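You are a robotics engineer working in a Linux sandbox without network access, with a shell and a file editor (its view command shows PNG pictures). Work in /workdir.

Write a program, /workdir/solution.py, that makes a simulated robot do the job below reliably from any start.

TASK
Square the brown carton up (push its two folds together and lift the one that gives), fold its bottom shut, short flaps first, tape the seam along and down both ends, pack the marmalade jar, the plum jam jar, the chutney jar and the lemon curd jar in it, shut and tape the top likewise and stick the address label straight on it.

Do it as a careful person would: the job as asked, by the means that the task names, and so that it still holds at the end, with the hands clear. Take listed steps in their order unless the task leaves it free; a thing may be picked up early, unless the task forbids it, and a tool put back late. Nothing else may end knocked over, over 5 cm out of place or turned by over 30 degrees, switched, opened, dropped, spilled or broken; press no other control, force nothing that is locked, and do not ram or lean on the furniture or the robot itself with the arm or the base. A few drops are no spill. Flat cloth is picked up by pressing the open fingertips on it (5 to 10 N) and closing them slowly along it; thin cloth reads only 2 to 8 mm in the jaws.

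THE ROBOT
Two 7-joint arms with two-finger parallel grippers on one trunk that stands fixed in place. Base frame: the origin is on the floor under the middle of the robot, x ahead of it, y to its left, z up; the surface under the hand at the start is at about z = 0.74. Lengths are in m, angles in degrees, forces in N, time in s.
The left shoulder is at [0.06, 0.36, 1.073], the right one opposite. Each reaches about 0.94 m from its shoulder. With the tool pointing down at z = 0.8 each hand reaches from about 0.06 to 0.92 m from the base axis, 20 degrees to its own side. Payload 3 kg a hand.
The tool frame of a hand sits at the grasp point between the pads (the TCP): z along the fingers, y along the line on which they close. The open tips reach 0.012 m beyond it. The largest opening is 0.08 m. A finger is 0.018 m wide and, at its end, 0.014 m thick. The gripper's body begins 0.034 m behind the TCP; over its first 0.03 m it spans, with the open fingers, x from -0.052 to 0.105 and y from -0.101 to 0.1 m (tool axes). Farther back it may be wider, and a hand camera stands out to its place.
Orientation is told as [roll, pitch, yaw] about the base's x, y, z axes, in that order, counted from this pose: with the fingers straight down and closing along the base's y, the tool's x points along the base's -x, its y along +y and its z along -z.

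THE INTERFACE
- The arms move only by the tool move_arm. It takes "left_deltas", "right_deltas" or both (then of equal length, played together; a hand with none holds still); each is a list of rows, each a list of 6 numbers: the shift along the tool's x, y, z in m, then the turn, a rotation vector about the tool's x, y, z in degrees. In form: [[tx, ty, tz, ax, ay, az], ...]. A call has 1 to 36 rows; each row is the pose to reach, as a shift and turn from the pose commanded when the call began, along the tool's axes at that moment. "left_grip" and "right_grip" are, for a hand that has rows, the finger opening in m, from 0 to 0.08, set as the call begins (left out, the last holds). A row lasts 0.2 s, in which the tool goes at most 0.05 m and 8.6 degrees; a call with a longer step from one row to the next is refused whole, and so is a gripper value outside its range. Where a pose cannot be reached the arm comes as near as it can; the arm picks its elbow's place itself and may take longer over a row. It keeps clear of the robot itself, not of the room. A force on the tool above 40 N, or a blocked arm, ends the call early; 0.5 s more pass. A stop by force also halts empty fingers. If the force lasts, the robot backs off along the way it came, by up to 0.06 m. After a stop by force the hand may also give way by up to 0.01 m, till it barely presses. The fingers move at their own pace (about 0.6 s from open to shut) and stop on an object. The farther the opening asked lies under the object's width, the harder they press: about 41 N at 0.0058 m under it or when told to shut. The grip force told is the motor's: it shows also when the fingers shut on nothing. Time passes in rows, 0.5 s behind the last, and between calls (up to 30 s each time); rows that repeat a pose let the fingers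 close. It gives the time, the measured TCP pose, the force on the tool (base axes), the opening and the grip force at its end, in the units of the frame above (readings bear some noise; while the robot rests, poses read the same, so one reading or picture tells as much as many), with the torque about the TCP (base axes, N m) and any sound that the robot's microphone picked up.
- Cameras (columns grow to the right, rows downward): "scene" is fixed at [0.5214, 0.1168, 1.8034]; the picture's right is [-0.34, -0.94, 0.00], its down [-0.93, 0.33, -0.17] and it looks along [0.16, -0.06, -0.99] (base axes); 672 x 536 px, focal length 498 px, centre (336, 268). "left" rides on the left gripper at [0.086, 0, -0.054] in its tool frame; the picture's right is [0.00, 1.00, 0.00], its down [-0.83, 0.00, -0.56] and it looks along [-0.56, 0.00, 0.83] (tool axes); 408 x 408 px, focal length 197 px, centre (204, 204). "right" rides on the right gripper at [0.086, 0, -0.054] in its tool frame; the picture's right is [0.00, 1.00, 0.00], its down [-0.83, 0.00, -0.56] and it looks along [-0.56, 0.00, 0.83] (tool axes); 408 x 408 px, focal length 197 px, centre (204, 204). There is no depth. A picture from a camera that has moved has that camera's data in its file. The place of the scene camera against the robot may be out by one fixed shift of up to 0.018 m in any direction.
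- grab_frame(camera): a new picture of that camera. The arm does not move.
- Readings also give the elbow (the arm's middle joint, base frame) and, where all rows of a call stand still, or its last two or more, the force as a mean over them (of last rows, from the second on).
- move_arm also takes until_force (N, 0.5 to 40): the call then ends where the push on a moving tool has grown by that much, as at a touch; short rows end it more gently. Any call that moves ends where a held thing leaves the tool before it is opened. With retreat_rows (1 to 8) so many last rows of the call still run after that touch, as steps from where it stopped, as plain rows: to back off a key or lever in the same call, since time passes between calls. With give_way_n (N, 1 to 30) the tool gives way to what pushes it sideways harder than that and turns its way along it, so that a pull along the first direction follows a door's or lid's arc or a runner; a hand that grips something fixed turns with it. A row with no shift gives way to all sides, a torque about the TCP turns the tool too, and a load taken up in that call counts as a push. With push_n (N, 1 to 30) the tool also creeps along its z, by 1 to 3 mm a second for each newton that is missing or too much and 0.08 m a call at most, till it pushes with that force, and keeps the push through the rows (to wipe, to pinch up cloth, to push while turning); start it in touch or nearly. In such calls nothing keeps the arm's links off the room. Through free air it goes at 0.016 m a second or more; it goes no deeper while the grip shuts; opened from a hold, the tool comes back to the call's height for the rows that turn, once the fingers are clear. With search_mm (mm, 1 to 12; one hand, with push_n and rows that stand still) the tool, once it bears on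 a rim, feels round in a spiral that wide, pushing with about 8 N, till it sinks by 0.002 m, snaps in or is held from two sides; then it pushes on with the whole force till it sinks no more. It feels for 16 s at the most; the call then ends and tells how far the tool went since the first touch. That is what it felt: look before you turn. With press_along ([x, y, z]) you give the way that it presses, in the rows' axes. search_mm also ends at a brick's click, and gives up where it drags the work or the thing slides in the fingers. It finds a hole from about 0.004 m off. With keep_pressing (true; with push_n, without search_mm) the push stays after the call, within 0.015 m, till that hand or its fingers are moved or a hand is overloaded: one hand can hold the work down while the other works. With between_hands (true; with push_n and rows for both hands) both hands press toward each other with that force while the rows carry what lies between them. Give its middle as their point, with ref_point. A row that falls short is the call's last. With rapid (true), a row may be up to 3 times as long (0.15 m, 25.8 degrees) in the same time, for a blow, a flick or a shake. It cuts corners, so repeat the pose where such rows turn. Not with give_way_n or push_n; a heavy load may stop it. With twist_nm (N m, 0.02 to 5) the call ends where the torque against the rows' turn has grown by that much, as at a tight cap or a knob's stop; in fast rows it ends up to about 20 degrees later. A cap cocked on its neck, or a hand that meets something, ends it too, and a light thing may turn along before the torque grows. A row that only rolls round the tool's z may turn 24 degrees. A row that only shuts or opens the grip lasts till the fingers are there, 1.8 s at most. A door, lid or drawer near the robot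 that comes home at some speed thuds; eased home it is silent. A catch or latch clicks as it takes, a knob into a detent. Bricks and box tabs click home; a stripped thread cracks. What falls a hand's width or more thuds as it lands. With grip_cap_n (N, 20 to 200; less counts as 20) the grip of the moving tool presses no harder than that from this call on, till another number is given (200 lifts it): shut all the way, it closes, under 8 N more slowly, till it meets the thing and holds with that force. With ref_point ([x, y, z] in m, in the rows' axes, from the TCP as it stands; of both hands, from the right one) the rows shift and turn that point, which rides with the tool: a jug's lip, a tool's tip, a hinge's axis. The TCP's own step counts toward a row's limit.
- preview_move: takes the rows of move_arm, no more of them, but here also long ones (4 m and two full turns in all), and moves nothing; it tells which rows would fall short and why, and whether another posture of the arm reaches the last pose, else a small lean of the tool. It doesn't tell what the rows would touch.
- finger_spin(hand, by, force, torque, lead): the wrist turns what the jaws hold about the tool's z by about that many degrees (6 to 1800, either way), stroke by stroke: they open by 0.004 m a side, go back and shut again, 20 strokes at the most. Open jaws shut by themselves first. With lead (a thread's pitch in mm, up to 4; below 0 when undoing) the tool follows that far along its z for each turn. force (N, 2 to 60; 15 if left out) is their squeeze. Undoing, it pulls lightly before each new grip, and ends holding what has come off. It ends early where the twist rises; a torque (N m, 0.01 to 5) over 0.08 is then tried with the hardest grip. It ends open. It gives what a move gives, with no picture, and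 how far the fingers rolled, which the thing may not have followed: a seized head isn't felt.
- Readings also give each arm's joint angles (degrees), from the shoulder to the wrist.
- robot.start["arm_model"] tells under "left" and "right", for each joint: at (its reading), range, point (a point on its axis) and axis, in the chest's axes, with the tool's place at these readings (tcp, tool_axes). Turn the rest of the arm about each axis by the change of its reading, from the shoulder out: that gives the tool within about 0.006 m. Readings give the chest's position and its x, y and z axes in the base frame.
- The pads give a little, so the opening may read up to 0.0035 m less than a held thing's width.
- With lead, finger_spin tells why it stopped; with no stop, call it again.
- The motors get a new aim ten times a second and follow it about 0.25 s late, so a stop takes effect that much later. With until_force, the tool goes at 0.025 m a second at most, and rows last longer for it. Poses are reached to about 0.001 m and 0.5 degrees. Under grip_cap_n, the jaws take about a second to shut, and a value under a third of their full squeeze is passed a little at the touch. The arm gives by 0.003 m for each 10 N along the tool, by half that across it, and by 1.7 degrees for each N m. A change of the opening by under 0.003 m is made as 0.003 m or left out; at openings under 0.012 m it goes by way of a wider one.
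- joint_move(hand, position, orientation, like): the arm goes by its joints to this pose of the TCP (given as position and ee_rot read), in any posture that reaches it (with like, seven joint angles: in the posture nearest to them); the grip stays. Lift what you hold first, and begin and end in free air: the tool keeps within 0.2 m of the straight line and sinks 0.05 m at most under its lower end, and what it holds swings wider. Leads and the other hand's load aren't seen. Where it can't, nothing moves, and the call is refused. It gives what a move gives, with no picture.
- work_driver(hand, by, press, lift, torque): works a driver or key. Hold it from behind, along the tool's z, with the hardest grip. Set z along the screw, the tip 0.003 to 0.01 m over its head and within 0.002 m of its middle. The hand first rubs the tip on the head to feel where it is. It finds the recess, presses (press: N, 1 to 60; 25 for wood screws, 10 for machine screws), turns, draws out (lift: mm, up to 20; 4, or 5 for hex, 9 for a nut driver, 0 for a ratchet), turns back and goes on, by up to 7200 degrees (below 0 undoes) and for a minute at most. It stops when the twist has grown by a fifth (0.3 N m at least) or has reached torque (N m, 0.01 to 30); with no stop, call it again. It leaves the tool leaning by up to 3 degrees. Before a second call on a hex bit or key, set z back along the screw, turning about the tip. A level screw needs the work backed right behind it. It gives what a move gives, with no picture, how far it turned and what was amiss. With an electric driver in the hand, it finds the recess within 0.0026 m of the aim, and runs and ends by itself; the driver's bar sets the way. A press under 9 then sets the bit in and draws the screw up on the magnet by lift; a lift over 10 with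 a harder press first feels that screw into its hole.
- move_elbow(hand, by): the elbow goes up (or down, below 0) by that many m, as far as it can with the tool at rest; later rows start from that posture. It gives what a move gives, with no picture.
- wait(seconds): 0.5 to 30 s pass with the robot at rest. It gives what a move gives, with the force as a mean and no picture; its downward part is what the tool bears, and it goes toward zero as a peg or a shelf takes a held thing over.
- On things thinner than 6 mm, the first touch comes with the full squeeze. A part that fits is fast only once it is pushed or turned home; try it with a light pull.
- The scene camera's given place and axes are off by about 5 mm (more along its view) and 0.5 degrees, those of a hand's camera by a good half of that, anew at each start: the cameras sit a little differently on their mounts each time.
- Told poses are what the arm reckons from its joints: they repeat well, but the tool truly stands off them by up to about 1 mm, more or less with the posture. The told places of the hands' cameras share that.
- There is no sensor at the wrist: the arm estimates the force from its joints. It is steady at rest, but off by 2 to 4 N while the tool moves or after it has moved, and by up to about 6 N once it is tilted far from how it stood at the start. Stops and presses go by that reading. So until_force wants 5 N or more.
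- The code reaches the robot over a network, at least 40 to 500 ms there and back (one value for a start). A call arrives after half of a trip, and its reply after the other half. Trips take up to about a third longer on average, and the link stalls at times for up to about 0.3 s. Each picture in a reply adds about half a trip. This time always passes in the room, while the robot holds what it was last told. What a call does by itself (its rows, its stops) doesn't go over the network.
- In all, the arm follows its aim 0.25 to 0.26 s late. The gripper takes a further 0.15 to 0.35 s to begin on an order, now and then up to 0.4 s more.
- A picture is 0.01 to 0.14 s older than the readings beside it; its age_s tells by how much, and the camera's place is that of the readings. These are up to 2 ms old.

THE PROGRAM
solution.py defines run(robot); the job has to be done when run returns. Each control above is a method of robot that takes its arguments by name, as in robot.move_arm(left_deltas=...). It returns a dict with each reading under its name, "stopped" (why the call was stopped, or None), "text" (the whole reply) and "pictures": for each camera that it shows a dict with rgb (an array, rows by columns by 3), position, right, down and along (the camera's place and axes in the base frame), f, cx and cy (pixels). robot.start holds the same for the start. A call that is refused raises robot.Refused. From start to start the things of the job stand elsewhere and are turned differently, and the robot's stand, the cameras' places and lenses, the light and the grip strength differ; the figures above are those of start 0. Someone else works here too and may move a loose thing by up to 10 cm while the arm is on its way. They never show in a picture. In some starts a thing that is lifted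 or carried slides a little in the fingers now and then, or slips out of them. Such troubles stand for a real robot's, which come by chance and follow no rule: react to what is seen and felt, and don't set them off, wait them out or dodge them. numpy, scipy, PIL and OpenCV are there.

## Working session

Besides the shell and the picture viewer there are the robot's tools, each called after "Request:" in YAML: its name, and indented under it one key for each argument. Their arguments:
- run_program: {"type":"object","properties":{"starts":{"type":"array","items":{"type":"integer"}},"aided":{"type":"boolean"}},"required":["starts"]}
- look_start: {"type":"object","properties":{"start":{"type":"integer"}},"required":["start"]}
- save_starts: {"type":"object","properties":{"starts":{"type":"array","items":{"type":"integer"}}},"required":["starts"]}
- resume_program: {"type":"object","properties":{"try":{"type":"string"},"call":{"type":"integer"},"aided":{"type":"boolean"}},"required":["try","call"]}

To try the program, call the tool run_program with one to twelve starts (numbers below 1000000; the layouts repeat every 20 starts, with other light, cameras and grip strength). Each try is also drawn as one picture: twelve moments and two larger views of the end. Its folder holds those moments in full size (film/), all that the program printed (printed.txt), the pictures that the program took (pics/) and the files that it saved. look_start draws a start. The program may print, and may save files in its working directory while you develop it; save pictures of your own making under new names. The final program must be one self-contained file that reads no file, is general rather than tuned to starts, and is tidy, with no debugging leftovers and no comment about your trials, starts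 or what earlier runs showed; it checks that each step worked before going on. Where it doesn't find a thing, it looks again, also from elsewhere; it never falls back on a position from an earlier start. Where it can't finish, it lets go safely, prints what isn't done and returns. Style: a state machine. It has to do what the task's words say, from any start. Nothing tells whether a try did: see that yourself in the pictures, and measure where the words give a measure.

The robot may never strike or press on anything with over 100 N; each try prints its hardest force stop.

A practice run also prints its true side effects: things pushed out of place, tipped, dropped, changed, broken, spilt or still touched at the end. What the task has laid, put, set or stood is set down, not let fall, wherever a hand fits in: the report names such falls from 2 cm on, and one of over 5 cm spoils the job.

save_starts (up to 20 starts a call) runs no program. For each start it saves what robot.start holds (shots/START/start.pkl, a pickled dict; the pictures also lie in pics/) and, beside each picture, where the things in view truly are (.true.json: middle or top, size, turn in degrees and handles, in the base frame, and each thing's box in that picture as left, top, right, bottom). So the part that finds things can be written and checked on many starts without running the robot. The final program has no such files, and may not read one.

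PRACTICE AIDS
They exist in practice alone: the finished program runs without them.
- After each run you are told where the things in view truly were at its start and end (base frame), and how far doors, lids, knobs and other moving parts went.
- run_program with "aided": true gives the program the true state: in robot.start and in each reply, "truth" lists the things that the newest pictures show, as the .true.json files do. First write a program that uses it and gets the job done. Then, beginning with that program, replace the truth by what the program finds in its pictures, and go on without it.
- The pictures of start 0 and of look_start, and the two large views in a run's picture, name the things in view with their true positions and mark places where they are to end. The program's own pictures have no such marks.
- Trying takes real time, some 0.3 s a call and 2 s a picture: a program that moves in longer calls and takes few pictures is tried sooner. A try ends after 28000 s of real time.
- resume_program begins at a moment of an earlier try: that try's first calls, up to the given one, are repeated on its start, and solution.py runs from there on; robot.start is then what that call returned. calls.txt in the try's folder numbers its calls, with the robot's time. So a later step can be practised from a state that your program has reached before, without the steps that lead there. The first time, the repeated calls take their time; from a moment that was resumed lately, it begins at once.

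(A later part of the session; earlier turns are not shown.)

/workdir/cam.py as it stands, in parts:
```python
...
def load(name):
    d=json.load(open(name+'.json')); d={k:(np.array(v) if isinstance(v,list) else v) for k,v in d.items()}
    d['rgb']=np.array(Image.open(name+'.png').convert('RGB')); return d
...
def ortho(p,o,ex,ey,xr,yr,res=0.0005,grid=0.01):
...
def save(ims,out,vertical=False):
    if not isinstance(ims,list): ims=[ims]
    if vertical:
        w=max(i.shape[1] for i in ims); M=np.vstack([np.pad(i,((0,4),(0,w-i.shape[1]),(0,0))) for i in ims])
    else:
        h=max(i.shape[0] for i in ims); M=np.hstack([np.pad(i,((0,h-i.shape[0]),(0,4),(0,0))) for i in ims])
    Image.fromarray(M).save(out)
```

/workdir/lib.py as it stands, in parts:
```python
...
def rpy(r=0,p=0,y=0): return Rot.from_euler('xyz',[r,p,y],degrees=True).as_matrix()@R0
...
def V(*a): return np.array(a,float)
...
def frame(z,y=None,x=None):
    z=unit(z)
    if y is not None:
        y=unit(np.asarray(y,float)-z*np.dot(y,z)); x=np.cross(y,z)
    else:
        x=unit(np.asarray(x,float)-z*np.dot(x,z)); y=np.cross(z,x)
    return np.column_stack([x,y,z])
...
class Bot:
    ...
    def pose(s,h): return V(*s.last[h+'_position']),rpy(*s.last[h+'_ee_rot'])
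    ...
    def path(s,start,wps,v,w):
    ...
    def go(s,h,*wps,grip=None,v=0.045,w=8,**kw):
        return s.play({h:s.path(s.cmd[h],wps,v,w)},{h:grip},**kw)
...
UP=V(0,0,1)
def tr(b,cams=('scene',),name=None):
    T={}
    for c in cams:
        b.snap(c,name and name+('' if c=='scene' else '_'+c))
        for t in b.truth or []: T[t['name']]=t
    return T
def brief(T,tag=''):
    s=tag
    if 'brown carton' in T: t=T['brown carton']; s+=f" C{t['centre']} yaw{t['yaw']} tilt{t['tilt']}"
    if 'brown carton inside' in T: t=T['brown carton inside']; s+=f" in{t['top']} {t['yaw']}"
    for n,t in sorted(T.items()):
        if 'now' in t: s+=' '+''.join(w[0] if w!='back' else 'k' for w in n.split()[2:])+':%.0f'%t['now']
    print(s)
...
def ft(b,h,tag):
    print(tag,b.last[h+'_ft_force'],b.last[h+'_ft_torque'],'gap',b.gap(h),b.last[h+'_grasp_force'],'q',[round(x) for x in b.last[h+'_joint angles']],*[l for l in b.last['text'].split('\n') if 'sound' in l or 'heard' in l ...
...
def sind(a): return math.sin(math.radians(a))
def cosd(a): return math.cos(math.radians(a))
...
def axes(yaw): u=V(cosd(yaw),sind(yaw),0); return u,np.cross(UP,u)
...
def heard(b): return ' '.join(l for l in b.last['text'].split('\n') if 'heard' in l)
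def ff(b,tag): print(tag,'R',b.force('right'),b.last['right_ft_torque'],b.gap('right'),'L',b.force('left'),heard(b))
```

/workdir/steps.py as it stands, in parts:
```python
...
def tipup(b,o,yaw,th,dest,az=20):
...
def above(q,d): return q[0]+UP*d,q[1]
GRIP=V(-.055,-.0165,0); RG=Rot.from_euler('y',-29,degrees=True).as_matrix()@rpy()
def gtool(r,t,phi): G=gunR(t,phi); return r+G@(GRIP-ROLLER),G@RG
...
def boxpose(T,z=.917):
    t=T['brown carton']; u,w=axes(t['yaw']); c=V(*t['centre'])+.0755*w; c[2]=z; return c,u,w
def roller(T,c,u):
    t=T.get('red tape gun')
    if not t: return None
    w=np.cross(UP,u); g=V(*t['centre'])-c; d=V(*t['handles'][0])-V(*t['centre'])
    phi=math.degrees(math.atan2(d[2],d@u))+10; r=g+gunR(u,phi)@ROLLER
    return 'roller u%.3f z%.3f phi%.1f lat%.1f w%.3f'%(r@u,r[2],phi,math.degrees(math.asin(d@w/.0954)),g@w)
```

```bash
cd /workdir; cat > solution.py <<'E'
import sys
sys.path.insert(0,'/workdir')
from steps import *
def run(robot):
    b=Bot(robot); c=V(.4535,-.2195,.917); u,w=axes(-98)
    def P(a,z,f): return gtool(c+a*u+UP*z,u,f)
    b.go('right',P(.126,.006,10),P(.126,-.005,10),v=.006)
    for a,z,f,pic in((.113,-.005,10,0),(.109,-.005,10,1),(.109,-.013,10,0),(.109,-.021,10,0),(.109,-.029,10,1),(.109,-.037,10,0),(.109,-.045,10,0),(.109,-.055,10,0),(.109,-.07,10,1)):
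        b.go('right',P(a,z,f),v=.004,w=4); ff(b,(a,z,f))
        if pic: T=tr(b); print('    ',roller(T,c,u),T.get('brown carton',{}).get('centre'))
    for a in(.13,.14,.15,.16,.18):
        b.go('right',P(a,-.06,10),v=.008,w=3); print(a,heard(b))
    b.go('right',P(.16,.04,45),P(.03,.04,45),v=.02,w=5)
    for a,z,f in((.03,.013,45),(.01,.013,45),(-.005,.013,45),(-.025,.013,45),(-.01,.04,45),(.03,.06,45),(.1,.06,45)):
        b.go('right',P(a,z,f),v=.008,w=4); ff(b,(a,z,f))
    b.go('right',P(.3,.05,70),v=.02,w=5); ff(b,'away')
    b.go('left',above(b.cmd['left'],.1),(c+.16*u-.13*w+UP*.08,frame(z=-UP,x=u*.8-w*.6))); brief(tr(b,('left',),'end'))
E
```

```text
(no output)
```

Request:
resume_program:
  try: "031_start5"
  call: 92
  aided: true

```text
start 5: the program ran to its end; ended at 196 s after 29 calls; force stops 0; side effects: parcel gun is still touched; picture: runs/033_start5/film.png
truly, at the start (base frame, m): brown carton middle [0.498, -0.186, 0.742], turned -77.0 degrees; marmalade jar middle [0.458, 0.146, 0.771], turned -103.0 degrees; brown carton inside top [0.454, -0.196, 0.818], turned -77.0 degrees; plum jam jar middle [0.456, 0.064, 0.771], turned -94.0 degrees; chutney jar middle [0.54, 0.145, 0.771], turned -85.0 degrees; lemon curd jar middle [0.538, 0.063, 0.771], turned -76.0 degrees; address label middle [0.644, 0.118, 0.815], turned -87.0 degrees; brown carton back top flap middle [0.617, -0.312, 0.751], turned to 0.0 degrees (shut 90.0, open 0.0); carton leaflet middle [0.861, -0.288, 0.873], turned -82.0 degrees; brown carton right top flap middle [0.62, -0.343, 0.744], turned to -0.0 degrees (shut 90.0, open 0.0); brown carton back wall middle [0.531, -0.332, 0.751], turned to 178.0 degrees (shut 90.0, open 0.0);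 label feeder middle [0.67, 0.12, 0.777], turned -87.0 degrees; brown carton front top flap middle [0.584, -0.166, 0.742], turned to 0.0 degrees (shut 90.0, open 0.0); brown carton right wall middle [0.538, -0.362, 0.744], turned to 2.0 degrees (shut 90.0, open 0.0); brown carton left top flap middle [0.574, -0.138, 0.748], turned to 0.0 degrees (shut 90.0, open 0.0); brown carton left wall middle [0.491, -0.156, 0.748], turned to 2.0 degrees (shut 90.0, open 0.0)
truly, at the end (base frame, m): brown carton middle [0.379, -0.204, 0.866], turned -98.0 degrees; marmalade jar middle [0.458, 0.146, 0.771], turned -103.0 degrees; brown carton inside top [0.455, -0.215, 0.911], turned -98.0 degrees; plum jam jar middle [0.456, 0.064, 0.771], turned -94.0 degrees; chutney jar middle [0.54, 0.145, 0.771], turned -85.0 degrees; lemon curd jar middle [0.538, 0.063, 0.771], turned -76.0 degrees; address label middle [0.644, 0.118, 0.815], turned -87.0 degrees; red tape gun middle [0.413, -0.517, 1.117], turned 76.0 degrees; brown carton right bottom flap middle [0.447, -0.286, 0.913], turned to 90.0 degrees (shut 90.0, open 0.0); brown carton right wall middle [0.44, -0.324, 0.866], turned to 87.4 degrees (shut 90.0, open 0.0); brown carton front bottom flap middle [0.417, -0.209, 0.917], turned to 90.3 degrees (shut 90.0, open 0.0); brown carton back bottom flap middle [0.493, -0.227, 0.917], turned to 90.3 degrees (shut 90.0, open 0.0); brown carton right top flap middle [0.44, -0.323, 0.782], turned to 1.2 degrees (shut 90.0, open 0.0); brown carton front top flap middle [0.379, -0.204, 0.778], turned to 0.1 degrees (shut 90.0, open 0.0); brown carton left bottom flap middle [0.463, -0.15, 0.913], turned to 90.1 degrees (shut 90.0, open 0.0); brown carton back wall middle [0.53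, -0.232, 0.866], turned to 92.6 degrees (shut 90.0, open 0.0)
truly, parts that move: brown carton back top flap turns from 90 (shut) to 0 (open) degrees: 0 at the start, 0 to 0 on the way, 0 at the end; brown carton right top flap turns from 90 (shut) to 0 (open) degrees: -0 at the start, -0 to 1.2 on the way, 1.2 at the end; brown carton back wall turns from 90 (shut) to 0 (open) degrees: 178 at the start, 92.6 to 178 on the way, 92.6 at the end; brown carton front top flap turns from 90 (shut) to 0 (open) degrees: 0 at the start, -0.7 to 0.1 on the way, 0.1 at the end; brown carton right wall turns from 90 (shut) to 0 (open) degrees: 2 at the start, 2 to 87.4 on the way, 87.4 at the end; brown carton left top flap turns from 90 (shut) to 0 (open) degrees: 0 at the start, -0.9 to 0 on the way, -0.8 at the end; brown carton left wall turns from 90 (shut) to 0 (open) degrees: 2 at the start, 2 to 87.4 on the way, 87.4 at the end; brown carton left bottom flap turns from 90 (shut) to 0 (open) degrees: 90.1 at the start, 90.1 to 90.1 on the way, 90.1 at the end
(0.113, -0.005, 10) R [ -4.7 -11.3  -4.3] [-0.74, 0.02, -0.26] 0.0223 L [-1.2  2.2 14.3] heard: rip
(0.109, -0.005, 10) R [ -4.5 -12.2  -3.5] [-0.95, -0.13, -0.05] 0.023 L [-1.5  2.8 14. ] heard: rip
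     roller u0.118 z-0.018 phi14.2 lat-2.3 w0.001 [0.38, -0.204, 0.867]
(0.109, -0.013, 10) R [ -4.4 -11.1  -3.6] [-0.97, -0.21, -0.1] 0.023 L [-1.7  2.2 14.1] 
(0.109, -0.021, 10) R [ -4.7 -11.6  -2.9] [-0.88, -0.13, -0.09] 0.023 L [-1.5  1.8 14. ] heard: rip
(0.109, -0.029, 10) R [ -4.4 -10.5  -3.8] [-0.79, -0.12, 0.01] 0.023 L [-1.5  1.6 13.3] 
     roller u0.118 z-0.044 phi14.8 lat-2.3 w0.001 [0.381, -0.204, 0.866]
(0.109, -0.037, 10) R [ -4.7 -11.3  -3.7] [-0.92, -0.25, -0.02] 0.023 L [-2.   2.1 13.5] 
(0.109, -0.045, 10) R [ -5.5 -10.4  -3.3] [-1.07, -0.16, 0.07] 0.0232 L [-1.   1.4 12.6] 
(0.109, -0.055, 10) R [-3.9 -9.8 -3.8] [-0.82, -0.48, -0.1] 0.0232 L [-1.2  1.6 12.8] 
(0.109, -0.07, 10) R [ -4.9 -11.7  -3. ] [-0.92, -0.07, -0.03] 0.0232 L [-1.4  2.2 13.2] 
     roller u0.117 z-0.085 phi14.8 lat-2.3 w0.001 [0.381, -0.204, 0.866]
0.13 
0.14 
0.15 
0.16 
0.18 
(0.03, 0.013, 45) R [-2.8 -1.8 -4.5] [-0.17, -0.4, -0.32] 0.0221 L [-2.1  2.  13.5] heard: rip
(0.01, 0.013, 45) R [-2.6 -1.9 -4.7] [-0.26, -0.42, -0.09] 0.0221 L [-2.4  1.7 13.8] heard: snap
(-0.005, 0.013, 45) R [-2.4 -2.1 -4. ] [-0.38, -0.53, -0.19] 0.0221 L [-1.9  1.1 13.2] 
(-0.025, 0.013, 45) R [-3.3 -1.9 -5.3] [-0.01, -0.29, -0.15] 0.0221 L [-1.9  1.4 13.3] 
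(-0.01, 0.04, 45) R [-3.  -1.3 -3.6] [-0.35, -0.36, -0.1] 0.0221 L [-2.   1.8 13.3] 
(0.03, 0.06, 45) R [-2.4 -1.  -4.7] [-0.24, -0.39, -0.09] 0.0221 L [-2.1  1.9 13.5] 
(0.1, 0.06, 45) R [-2.7 -1.  -5.1] [-0.22, -0.28, -0.06] 0.0221 L [-2.3  1.8 13.5] 
away R [-2.1 -0.1 -4.4] [-0.02, -0.35, 0.14] 0.0221 L [-1.9  1.6 13.2] 
 C[0.379, -0.204, 0.866] yaw-98.0 tilt90 in[0.455, -0.215, 0.911] -98.0 kbf:90 fbf:90 ftf:0 rbf:90 rtf:1 rw:87
```

```bash
cd /workdir; python3 - <<'E'
from cam import *
from lib import *
u,w=axes(-98); c=V(.455,-.218,.919); p=load('runs/033_start5/end_left')
a=ortho(p,c+.1083*u,w,UP,(-.09,.09),(-.12,.02),res=.0004)
b=ortho(p,c,u,w,(-.13,.13),(-.09,.09),res=.0005)
save([p['rgb'],a,b],'/tmp/g.png')
E
```

```text
(no output)
```

View /tmp/g.png

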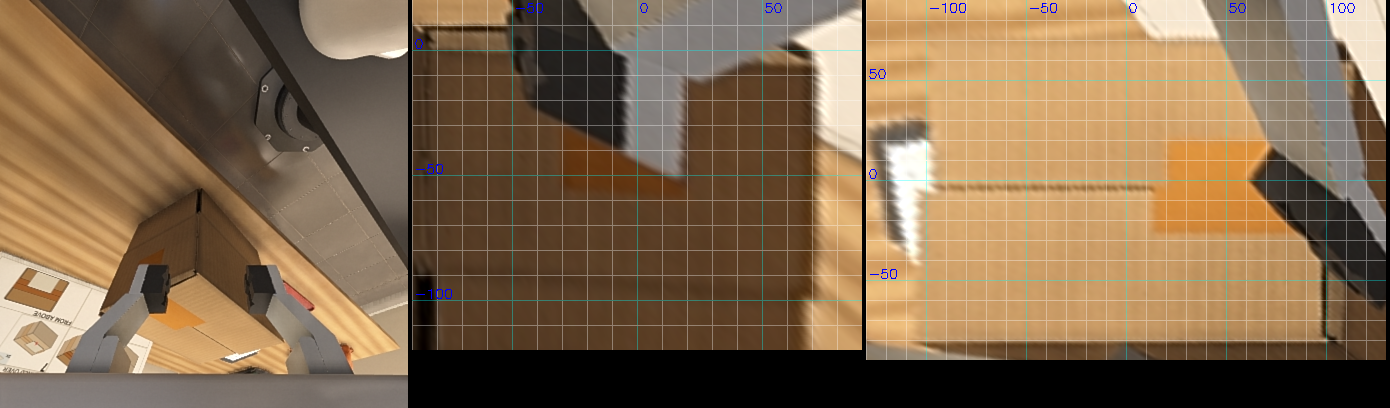

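```bash
cd /workdir; sed -i "s/from_euler('y',-29,/from_euler('y',-27,/" steps.py
cat >> steps.py <<'E'
def endhold(c,u,d=0,ln=28):
    R=frame(z=-UP*cosd(ln)+u*sind(ln),x=-u); return c-.078*u+UP*(.002+d)-R@V(.009,0,.012),R
def halftape(b,c,u):
    def P(a,z,f): return gtool(c+a*u+UP*z,u,f)
    b.go('right',P(.1,.06,55),P(0,.05,55),P(0,.026,55))
    b.go('right',P(0,0,55),v=.004,until_force=5); ff(b,'touch')
    z=b.pose('right')[0][2]-P(0,0,55)[0][2]-.002; print('z',z)
    b.go('right',P(0,z,55),P(.096,z,55),v=.008); ff(b,'top')
    b.go('right',P(.105,.028,50),P(.132,.02,25),P(.132,-.001,12),v=.01,w=5); ff(b,'corner')
    b.go('right',P(.10,-.001,12),v=.004,until_force=5); ff(b,'wall')
    a=(b.pose('right')[0]-P(0,0,12)[0])@u-.002; print('a',a,roller(tr(b),c,u))
    b.go('right',P(a,-.001,12),P(a,-.052,12),v=.006); ff(b,'leg')
    b.go('right',P(.14,-.052,12),P(.22,-.02,35),P(.28,.05,55),v=.025,w=6); ff(b,'off')
E
cat > solution.py <<'E'
import sys
sys.path.insert(0,'/workdir')
from steps import *
def run(robot):
    b=Bot(robot); c=V(.4548,-.215,.917); yaw=-98; u,w=axes(yaw)
    def S(a,z): return c+UP*(.014+z),rpy(0,0,a)
    b.go('left',S(-40,.1),S(-90,.03),grip=.08); ft(b,'left','over')
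    b.go('left',S(-90,-.02),v=.004,until_force=10); ft(b,'left','press')
    z=b.pose('left')[0][2]-c[2]-.014-.002; print(z)
    b.go('left',S(-90,z),S(0,z),w=5); ft(b,'left','90'); brief(tr(b))
    b.go('left',S(90,z),w=5); ft(b,'left','180'); brief(tr(b))
    b.go('left',S(90,.06)); T=tr(b); brief(T)
    c,u,w=boxpose(T); u=u*np.sign(-u[1]); print(c,u)
    b.go('left',endhold(c,u,.06),endhold(c,u,.01),grip=.06); b.go('left',endhold(c,u,-.007),v=.004); ff(b,'hold')
    halftape(b,c,u)
    b.go('left',above(b.cmd['left'],.1),(c+.16*u-.13*np.cross(UP,u)+UP*.12,frame(z=-UP,x=u*.8-np.cross(UP,u)*.6)),grip=.08); brief(tr(b,('left',),'end'))
E
```

```text
(no output)
```

Request:
resume_program:
  try: "033_start5"
  call: 121
  aided: true

```text
start 5: the program crashed; ended at 222 s after 16 calls; force stops 0; side effects: parcel gun is still touched; picture: runs/034_start5/film.png
truly, at the start (base frame, m): brown carton middle [0.498, -0.186, 0.742], turned -77.0 degrees; marmalade jar middle [0.458, 0.146, 0.771], turned -103.0 degrees; brown carton inside top [0.454, -0.196, 0.818], turned -77.0 degrees; plum jam jar middle [0.456, 0.064, 0.771], turned -94.0 degrees; chutney jar middle [0.54, 0.145, 0.771], turned -85.0 degrees; lemon curd jar middle [0.538, 0.063, 0.771], turned -76.0 degrees; address label middle [0.644, 0.118, 0.815], turned -87.0 degrees; brown carton back top flap middle [0.617, -0.312, 0.751], turned to 0.0 degrees (shut 90.0, open 0.0); carton leaflet middle [0.861, -0.288, 0.873], turned -82.0 degrees; brown carton right top flap middle [0.62, -0.343, 0.744], turned to -0.0 degrees (shut 90.0, open 0.0); brown carton back wall middle [0.531, -0.332, 0.751], turned to 178.0 degrees (shut 90.0, open 0.0); label feeder middle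 [0.67, 0.12, 0.777], turned -87.0 degrees; brown carton front top flap middle [0.584, -0.166, 0.742], turned to 0.0 degrees (shut 90.0, open 0.0); brown carton right wall middle [0.538, -0.362, 0.744], turned to 2.0 degrees (shut 90.0, open 0.0); brown carton left top flap middle [0.574, -0.138, 0.748], turned to 0.0 degrees (shut 90.0, open 0.0); brown carton left wall middle [0.491, -0.156, 0.748], turned to 2.0 degrees (shut 90.0, open 0.0)
truly, at the end (base frame, m): brown carton middle [0.439, -0.305, 0.866], turned 6.0 degrees; brown carton inside top [0.432, -0.229, 0.911], turned 6.0 degrees; address label middle [0.644, 0.118, 0.815], turned -87.0 degrees; red tape gun middle [0.329, -0.299, 1.115], turned 12.0 degrees; brown carton back bottom flap middle [0.434, -0.19, 0.917], turned to 90.3 degrees (shut 90.0, open 0.0); brown carton right bottom flap middle [0.503, -0.22, 0.913], turned to 90.0 degrees (shut 90.0, open 0.0); brown carton front bottom flap middle [0.435, -0.267, 0.917], turned to 90.3 degrees (shut 90.0, open 0.0); brown carton right wall middle [0.541, -0.218, 0.866], turned to 87.4 degrees (shut 90.0, open 0.0); brown carton right top flap middle [0.54, -0.218, 0.782], turned to 1.2 degrees (shut 90.0, open 0.0); brown carton front top flap middle [0.439, -0.305, 0.778], turned to 0.9 degrees (shut 90.0, open 0.0); brown carton left top flap middle [0.328, -0.239, 0.782], turned to -0.8 degrees (shut 90.0, open 0.0); red tray middle [0.498, 0.105, 0.746], turned -91.0 degrees; carton leaflet middle [0.861, -0.288, 0.873], turned -82.0 degrees; label feeder middle [0.67, 0.12, 0.777], turned -87.0 degrees
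truly, parts that move: brown carton back top flap turns from 90 (shut) to 0 (open) degrees: 0 at the start, 0 to 0 on the way, 0 at the end; brown carton right top flap turns from 90 (shut) to 0 (open) degrees: -0 at the start, -0 to 1.2 on the way, 1.2 at the end; brown carton back wall turns from 90 (shut) to 0 (open) degrees: 178 at the start, 92.6 to 178 on the way, 92.6 at the end; brown carton front top flap turns from 90 (shut) to 0 (open) degrees: 0 at the start, -0.7 to 0.9 on the way, 0.9 at the end; brown carton right wall turns from 90 (shut) to 0 (open) degrees: 2 at the start, 2 to 87.4 on the way, 87.4 at the end; brown carton left top flap turns from 90 (shut) to 0 (open) degrees: 0 at the start, -0.9 to 0 on the way, -0.8 at the end; brown carton left wall turns from 90 (shut) to 0 (open) degrees: 2 at the start, 2 to 87.4 on the way, 87.4 at the end; brown carton left bottom flap turns from 90 (shut) to 0 (open) degrees: 90.1 at the start, 90 to 90.1 on the way, 90 at the end
1] 6.0 kbf:90 fbf:90 ftf:1 lbf:90 ltf:-1 lw:87 rbf:90 rtf:1 rw:87
 C[0.439, -0.305, 0.866] yaw6.0 tilt90 in[0.432, -0.229, 0.911] 6.0 kbf:90 kw:93 fbf:90 ftf:1 lbf:90 ltf:-1 lw:87 rbf:90 rtf:1 rw:87
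[ 0.4311081 -0.2299136  0.917    ] [-0.9945219  -0.10452846 -0.        ]
  SHORT left row 2 (row 2: joint 7 at its end (1 is at the shoulder); short by 0.005 m and 9.0 degrees)
  off left 0.069 92.8
  SHORT left row 1 (row 1: joint 7 at its end (1 is at the shoulder); short by 0.004 m and 4.0 degrees)
  off left 0.0812 92.8
hold R [-1.1 -0.8 -4.1] [-0.13, -0.32, -0.05] 0.0221 L [-1.3 -0.7  0.3] 
STOP stopped in row 10 (left hand): the arm was blocked; the commanded pose is now the measured one
STOP stopped in row 3 (right hand): the force on the tool changed by as much as was asked; the commanded pose now lies on the row's line, as far along as the tool got
touch R [-3.  -1.8 -5.2] [0.42, -0.34, -0.35] 0.0223 L [-2.9  0.1  0.6] 
z 0.05521223665730868
  SHORT right row 3 (row 3: the arm would meet the other arm; short by 0.011 m and 2.0 degrees)
  off right 0.0712 12.7
top R [-16.6 -20.9  -9.3] [0.2, -0.14, -0.52] 0.0221 L [-1.4 -0.7  0.2] 
  SHORT right row 1 (row 1: the arm would meet the other arm; short by 0.009 m and 1.0 degrees)
  off right 0.2424 47.6
corner R [-16.5 -21.   -9.4] [0.2, -0.13, -0.52] 0.0221 L [-1.3 -0.7  0.1] 
  SHORT right row 2 (row 2: the arm would meet the other arm; short by 0.006 m and 1.0 degrees)
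  off right 0.1413 29.9
Traceback (most recent call last):
  File "solution.py", line 15, in run
    halftape(b,c,u)
    ~~~~~~~~^^^^^^^
  File "/workdir/steps.py", line 74, in halftape
    b.go('right',P(.10,-.001,12),v=.004,until_force=5); ff(b,'wall')
    ~~~~^^^^^^^^^^^^^^^^^^^^^^^^^^^^^^^^^^^^^^^^^^^^^^
  File "/workdir/lib.py", line 62, in go
    return s.play({h:s.path(s.cmd[h],wps,v,w)},{h:grip},**kw)
           ~~~~~~^^^^^^^^^^^^^^^^^^^^^^^^^^^^^^^^^^^^^^^^^^^^
  File "/workdir/lib.py", line 48, in play
    s.last=s.r.move_arm(**a,**kw)
           ~~~~~~~~~~~~^^^^^^^^^^
Refused: row 1 steps farther than a row can; nothing moved
```

```bash
cd /workdir; cat lib.py; cat steps.py; cat solution.py
```

```text
import numpy as np, math, json
from scipy.spatial.transform import Rotation as Rot, Slerp
from PIL import Image
R0=np.diag([-1.,1.,-1.])
def rpy(r=0,p=0,y=0): return Rot.from_euler('xyz',[r,p,y],degrees=True).as_matrix()@R0
def to_rpy(R): return Rot.from_matrix(R@R0.T).as_euler('xyz',degrees=True)
def V(*a): return np.array(a,float)
def unit(v): v=np.asarray(v,float); return v/np.linalg.norm(v)
def rot(axis,deg): return Rot.from_rotvec(unit(axis)*math.radians(deg)).as_matrix()
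def frame(z,y=None,x=None):
    z=unit(z)
    if y is not None:
        y=unit(np.asarray(y,float)-z*np.dot(y,z)); x=np.cross(y,z)
    else:
        x=unit(np.asarray(x,float)-z*np.dot(x,z)); y=np.cross(z,x)
    return np.column_stack([x,y,z])
def ang(Ra,Rb): return math.degrees(Rot.from_matrix(Ra.T@Rb).magnitude())
class Bot:
    def __init__(s,robot):
        s.r=robot; s.last=robot.start; s.cmd={}; s.n=0
        for h in('left','right'): s.sync(h)
    def pose(s,h): return V(*s.last[h+'_position']),rpy(*s.last[h+'_ee_rot'])
    def sync(s,h): s.cmd[h]=s.pose(h)
    def force(s,h): return V(*s.last[h+'_ft_force'])
    def gap(s,h): return s.last[h+'_finger_gap']
    def path(s,start,wps,v,w):
        out=[];p0,Ra=start
        for p1,Rb in wps:
            p1=np.asarray(p1,float)
            if Rb is None: Rb=Ra
            n=max(1,math.ceil(np.linalg.norm(p1-p0)/v-1e-6),math.ceil(ang(Ra,Rb)/w-1e-6))
            rv=Rot.from_matrix(Ra.T@Rb).as_rotvec()
            for i in range(1,n+1):
                out.append((p0+(p1-p0)*i/n,Ra@Rot.from_rotvec(rv*i/n).as_matrix()))
            p0,Ra=p1,Rb
        return out
    def rows(s,h,poses):
        p0,Ra=s.cmd[h]
        return [[float(x) for x in list(Ra.T@(p-p0))+list(Rot.from_matrix(Ra.T@R).as_rotvec(degrees=True))] for p,R in poses]
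    def play(s,plan,grips=None,**kw):
        n=max(len(v) for v in plan.values())
        plan={h:v+[v[-1]]*(n-len(v)) for h,v in plan.items()}
        for i in range(0,n,36):
            a={h+'_deltas':s.rows(h,v[i:i+36]) for h,v in plan.items()}
            if grips and i==0:
                for h,g in grips.items():
                    if g is not None: a[h+'_grip']=g
            s.last=s.r.move_arm(**a,**kw)
            if s.last['stopped']:
                print('STOP',s.last['stopped'])
                for h in plan: s.sync(h)
                return s.last
            for h,v in plan.items():
                s.cmd[h]=v[i:i+36][-1]
                short=[x for k,x in s.last.items() if k.startswith(h+' hand out of reach')]
                if short: print('  SHORT',h,short[0])
                p,R=s.pose(h); e=np.linalg.norm(p-s.cmd[h][0]); a=ang(R,s.cmd[h][1])
                if e>0.015 or a>3: print('  off',h,round(e,4),round(a,1))
                if short and (e>0.003 or a>1): s.sync(h)
        return s.last
    def go(s,h,*wps,grip=None,v=0.045,w=8,**kw):
        return s.play({h:s.path(s.cmd[h],wps,v,w)},{h:grip},**kw)
    def go2(s,L,R,gl=None,gr=None,v=0.045,w=8,**kw):
        return s.play({'left':s.path(s.cmd['left'],L,v,w),'right':s.path(s.cmd['right'],R,v,w)},{'left':gl,'right':gr},**kw)
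    def grip(s,h,g,n=3,**kw):
        return s.play({h:[s.cmd[h]]*n},{h:g},**kw)
    def jm(s,h,p,R,**kw):
        s.last=s.r.joint_move(hand=h,position=[float(x) for x in p],orientation=[float(x) for x in to_rpy(R)],**kw); s.sync(h); return s.last
    def snap(s,cam,name=None):
        r=s.r.grab_frame(camera=cam); pic=r['pictures'][cam]
        s.truth=r.get('truth')
        if name:
            Image.fromarray(np.asarray(pic['rgb'],np.uint8)).save(name+'.png')
            json.dump({k:np.asarray(v).tolist() for k,v in pic.items() if k!='rgb'},open(name+'.json','w'))
        return pic
    def show(s,tag='',which='lr',q=False):
        l=s.last
        for h in('left','right'):
            if h[0] in which: print(tag,h[0],l['t'],[round(x,3) for x in l[h+'_position']],'F',l[h+'_ft_force'],'g',l[h+'_finger_gap'],*(['q',[round(x) for x in l[h+'_joint angles']]] if q else []))
CAM=V(0.086,0,-0.054); CAMDIR=unit([-0.56,0,0.83])
def look_pose(target,dist,R):
    return np.asarray(target,float)-R@CAMDIR*dist-R@CAM,R
UP=V(0,0,1)
def tr(b,cams=('scene',),name=None):
    T={}
    for c in cams:
        b.snap(c,name and name+('' if c=='scene' else '_'+c))
        for t in b.truth or []: T[t['name']]=t
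    return T
def brief(T,tag=''):
    s=tag
    if 'brown carton' in T: t=T['brown carton']; s+=f" C{t['centre']} yaw{t['yaw']} tilt{t['tilt']}"
    if 'brown carton inside' in T: t=T['brown carton inside']; s+=f" in{t['top']} {t['yaw']}"
    for n,t in sorted(T.items()):
        if 'now' in t: s+=' '+''.join(w[0] if w!='back' else 'k' for w in n.split()[2:])+':%.0f'%t['now']
    print(s)
def carton0(T):
    t=T['brown carton inside']; a=math.radians(t['yaw']); u=V(math.cos(a),math.sin(a),0); w=np.cross(UP,u)
    o=V(*t['top'])+0.045*w; o[2]=0.74
    return o,u,w
def gunR(t,phi):
    t=unit(t); f=math.radians(phi); gx=-(math.cos(f)*t+math.sin(f)*UP); gy=-math.sin(f)*t+math.cos(f)*UP
    return np.column_stack([gx,gy,np.cross(gx,gy)])
ROLLER=V(0.142,-0.05,0)
def ft(b,h,tag):
    print(tag,b.last[h+'_ft_force'],b.last[h+'_ft_torque'],'gap',b.gap(h),b.last[h+'_grasp_force'],'q',[round(x) for x in b.last[h+'_joint angles']],*[l for l in b.last['text'].split('\n') if 'sound' in l or 'heard' in l])
def gun(T,tag=''):
    t=T.get('red tape gun'); print(tag,{k:v for k,v in (t or {}).items() if k not in('name','size','box')},[t for n,t in T.items() if 'tape' in n and 'gun' not in n])
def sind(a): return math.sin(math.radians(a))
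def cosd(a): return math.cos(math.radians(a))
def wall(T):
    for n,s in(('left wall',0),('right wall',0),('back wall',1)):
        if 'brown carton '+n in T: v=T['brown carton '+n]['now']; return 180-v if s else v
import pickle
def truth0(n): return {t['name']:t for t in json.load(open('/workdir/shots/%d/pics/000_scene.true.json'%n))['things']}

def axes(yaw): u=V(cosd(yaw),sind(yaw),0); return u,np.cross(UP,u)
def flatpose(T):
    t=T['brown carton']; return V(t['centre'][0],t['centre'][1],.74),t['yaw']
def heard(b): return ' '.join(l for l in b.last['text'].split('\n') if 'heard' in l)
def ff(b,tag): print(tag,'R',b.force('right'),b.last['right_ft_torque'],b.gap('right'),'L',b.force('left'),heard(b))
from lib import *
def lean(u,t): return frame(z=-UP*cosd(t)+u*sind(t),x=u)
def square(b,o,yaw0,W,yaw1,top=120):
    u,w=axes(yaw0); A0=o-.105*u; M0=o+.075*u
    def L(s,z): R=lean(u,5); return A0+s*u+UP*z-R@V(.009,0,.012),R
    def Rr(s,z): R=lean(u,4); return A0+s*u+UP*z-R@V(-.009,0,.005),R
    b.go2([L(-.007,.15),L(-.007,.02)],[Rr(.367,.15),Rr(.367,.03)],0,0)
    b.go2([L(-.007,.002)],[Rr(.367,.009)],v=0.01)
    b.go2([L(.005,.002),L(.005,.006),L(.009,.006)],[Rr(.355,.009),Rr(.355,.028),Rr(.351,.028)],v=0.004)
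    def both(a,rho,k,f,lift):
        u,w=axes(yaw0+(yaw1-yaw0)*f); M=M0+(W-M0)*f
        ab=.21*(u*cosd(rho)-UP*sind(rho)); bc=.15*(u*cosd(a-rho)+UP*sind(a-rho))
        A=M-u*((ab+bc)@u)/2+UP*(.0045+lift-ab[2]); C=A+ab+bc; d=unit(C-A)
        Rl,Rq=lean(u,max(5,a-rho-27)),lean(u,max(4,math.degrees(math.asin(d[2]))))
        return (A+d*(k/2-.002*min(1,a/60))-UP*.001-Rl@V(.009,0,.012),Rl),(C-d*(k/2-.003*min(1,a/60))-Rq@V(-.009,0,.005),Rq)
    def seq(P): b.go2([p[0] for p in P],[p[1] for p in P],v=.02,w=6)
    rho=lambda a:np.interp(a,[8,25,60,76,120,140],[1,2,4,8,28,40])
    seq([both(a,rho(a),np.interp(a,[8,20,40,80],[.018,.012,.008,.004]),np.interp(a,[50,top],[0,1]),0) for a in [10,12,14,16,18,20,23,26,29,32]+list(range(36,top+1,4))])
    brief(tr(b),'top')
    seq([both(a,np.interp(a,[55,76,120,140],[1,6,28,40]),0,1,0) for a in range(top-4,54,-4)])
    u,w=axes(yaw1); pl,Rl=b.cmd['left']; pr,Rq=b.cmd['right']
    b.go2([(pl-.02*u+.02*UP,Rl),(pl-.05*u+.25*UP,rpy(0,0,yaw1+90))],[(pr+.02*u+.02*UP,Rq),(pr+.08*u+.15*UP,lean(u,0)),([.45,-.6,1.1],rpy())])
def tipup(b,o,yaw,th,dest,az=20):
    u,w=axes(yaw); h=0.15*sind(th)+0.005
    c=o+u*(0.15*cosd(th)-.105+.055); M=o+u*.075*cosd(th)
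    def RP(t):
        d=w*cosd(az)+u*sind(az); return frame(z=d*sind(t)-UP*cosd(t),x=np.cross(UP,d))
    R0=RP(62); P=c-0.110*w+UP*(h+0.020); d=unit(R0[:,2]*V(1,1,0))
    b.go('left',(P-0.07*d+0.1*UP,RP(30)),(P-0.07*d+0.01*UP,R0),grip=0.08)
    b.go('left',(P,R0),v=0.02); b.grip('left',0,5); ft(b,'left','pinch'); brief(tr(b,name='pinch'),'pinch')
    def tip(a):
        e=np.interp(a,[0,60,90],[20,25,5]); lw,lz=-0.177-.06*cosd(e),h+.06*sind(e); f=min(a/70,1)
        return c+(dest-M)*f+w*(0.127-(.127+h/2)*f+lw*cosd(a)+lz*sind(a))+UP*(-lw*sind(a)+lz*cosd(a)+0.006*(1-a/90)),rot(u,-(a+np.interp(a,[0,60,90],[0,0,-25])))@R0
    for a0,a1 in((0,45),(45,70),(70,90)):
        b.go('left',*[tip(a) for a in np.linspace(a0,a1,8)[1:]]); ft(b,'left',a1); brief(tr(b,name='t%d'%a1),'t%d'%a1)
    b.grip('left',0.04,4); b.go('left',(b.cmd['left'][0]-0.12*b.cmd['left'][1][:,2],None))
def standpose(T,k='bottom'):
    f=V(*T['brown carton front %s flap'%k]['pivot']); g=V(*T['brown carton back %s flap'%k]['pivot'])
    a=unit(V(*T['brown carton front %s flap'%k]['axis'])*V(1,1,0)); c=(f+g)/2
    if a[1]>0: a=-a
    return c,a,np.cross(UP,a)
def shortpose(c,u,s,phi,r=.04,ln=20,off=0):
    """s=-1 left end, +1 right end; inner open finger pushes the flap"""
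    inw=-s*u; R=frame(z=-UP*cosd(ln)+inw*sind(ln),y=-u)
    tip=c-UP*.004+s*u*.103+r*(inw*sind(phi)+UP*cosd(phi))+(.009+off)*(-inw*cosd(phi)+UP*sind(phi))
    return tip-R@V(0,s*.047,.005),R
def longpose(c,u,s,psi,r=.045,ln=40,off=0,du=0):
    """s=-1 front flap, +1 back flap; closed fingers, camera outward"""
    w=np.cross(UP,u); inw=-s*w; R=frame(z=-UP*cosd(ln)+inw*sind(ln),x=-inw)
    tip=c+du*u+s*w*.074+r*(inw*sind(psi)+UP*cosd(psi))+(.011+off)*(-inw*cosd(psi)+UP*sind(psi))
    return tip-R@V(0,0,.004),R
def above(q,d): return q[0]+UP*d,q[1]
GRIP=V(-.055,-.0165,0); RG=Rot.from_euler('y',-27,degrees=True).as_matrix()@rpy()
def gtool(r,t,phi): G=gunR(t,phi); return r+G@(GRIP-ROLLER),G@RG
def holdpose(p,az,t):
    d=V(cosd(az),sind(az),0); R=frame(z=d*sind(t)-UP*cosd(t),x=-d); return p-R@V(.009,0,.012),R
def boxpose(T,z=.917):
    t=T['brown carton']; u,w=axes(t['yaw']); c=V(*t['centre'])+.0755*w; c[2]=z; return c,u,w
def roller(T,c,u):
    t=T.get('red tape gun')
    if not t: return None
    w=np.cross(UP,u); g=V(*t['centre'])-c; d=V(*t['handles'][0])-V(*t['centre'])
    phi=math.degrees(math.atan2(d[2],d@u))+10; r=g+gunR(u,phi)@ROLLER
    return 'roller u%.3f z%.3f phi%.1f lat%.1f w%.3f'%(r@u,r[2],phi,math.degrees(math.asin(d@w/.0954)),g@w)
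def endhold(c,u,d=0,ln=28):
    R=frame(z=-UP*cosd(ln)+u*sind(ln),x=-u); return c-.078*u+UP*(.002+d)-R@V(.009,0,.012),R
def halftape(b,c,u):
    def P(a,z,f): return gtool(c+a*u+UP*z,u,f)
    b.go('right',P(.1,.06,55),P(0,.05,55),P(0,.026,55))
    b.go('right',P(0,0,55),v=.004,until_force=5); ff(b,'touch')
    z=b.pose('right')[0][2]-P(0,0,55)[0][2]-.002; print('z',z)
    b.go('right',P(0,z,55),P(.096,z,55),v=.008); ff(b,'top')
    b.go('right',P(.105,.028,50),P(.132,.02,25),P(.132,-.001,12),v=.01,w=5); ff(b,'corner')
    b.go('right',P(.10,-.001,12),v=.004,until_force=5); ff(b,'wall')
    a=(b.pose('right')[0]-P(0,0,12)[0])@u-.002; print('a',a,roller(tr(b),c,u))
    b.go('right',P(a,-.001,12),P(a,-.052,12),v=.006); ff(b,'leg')
    b.go('right',P(.14,-.052,12),P(.22,-.02,35),P(.28,.05,55),v=.025,w=6); ff(b,'off')
import sys
sys.path.insert(0,'/workdir')
from steps import *
def run(robot):
    b=Bot(robot); c=V(.4548,-.215,.917); yaw=-98; u,w=axes(yaw)
    def S(a,z): return c+UP*(.014+z),rpy(0,0,a)
    b.go('left',S(-40,.1),S(-90,.03),grip=.08); ft(b,'left','over')
    b.go('left',S(-90,-.02),v=.004,until_force=10); ft(b,'left','press')
    z=b.pose('left')[0][2]-c[2]-.014-.002; print(z)
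    b.go('left',S(-90,z),S(0,z),w=5); ft(b,'left','90'); brief(tr(b))
    b.go('left',S(90,z),w=5); ft(b,'left','180'); brief(tr(b))
    b.go('left',S(90,.06)); T=tr(b); brief(T)
    c,u,w=boxpose(T); u=u*np.sign(-u[1]); print(c,u)
    b.go('left',endhold(c,u,.06),endhold(c,u,.01),grip=.06); b.go('left',endhold(c,u,-.007),v=.004); ff(b,'hold')
    halftape(b,c,u)
    b.go('left',above(b.cmd['left'],.1),(c+.16*u-.13*np.cross(UP,u)+UP*.12,frame(z=-UP,x=u*.8-np.cross(UP,u)*.6)),grip=.08); brief(tr(b,('left',),'end'))
```

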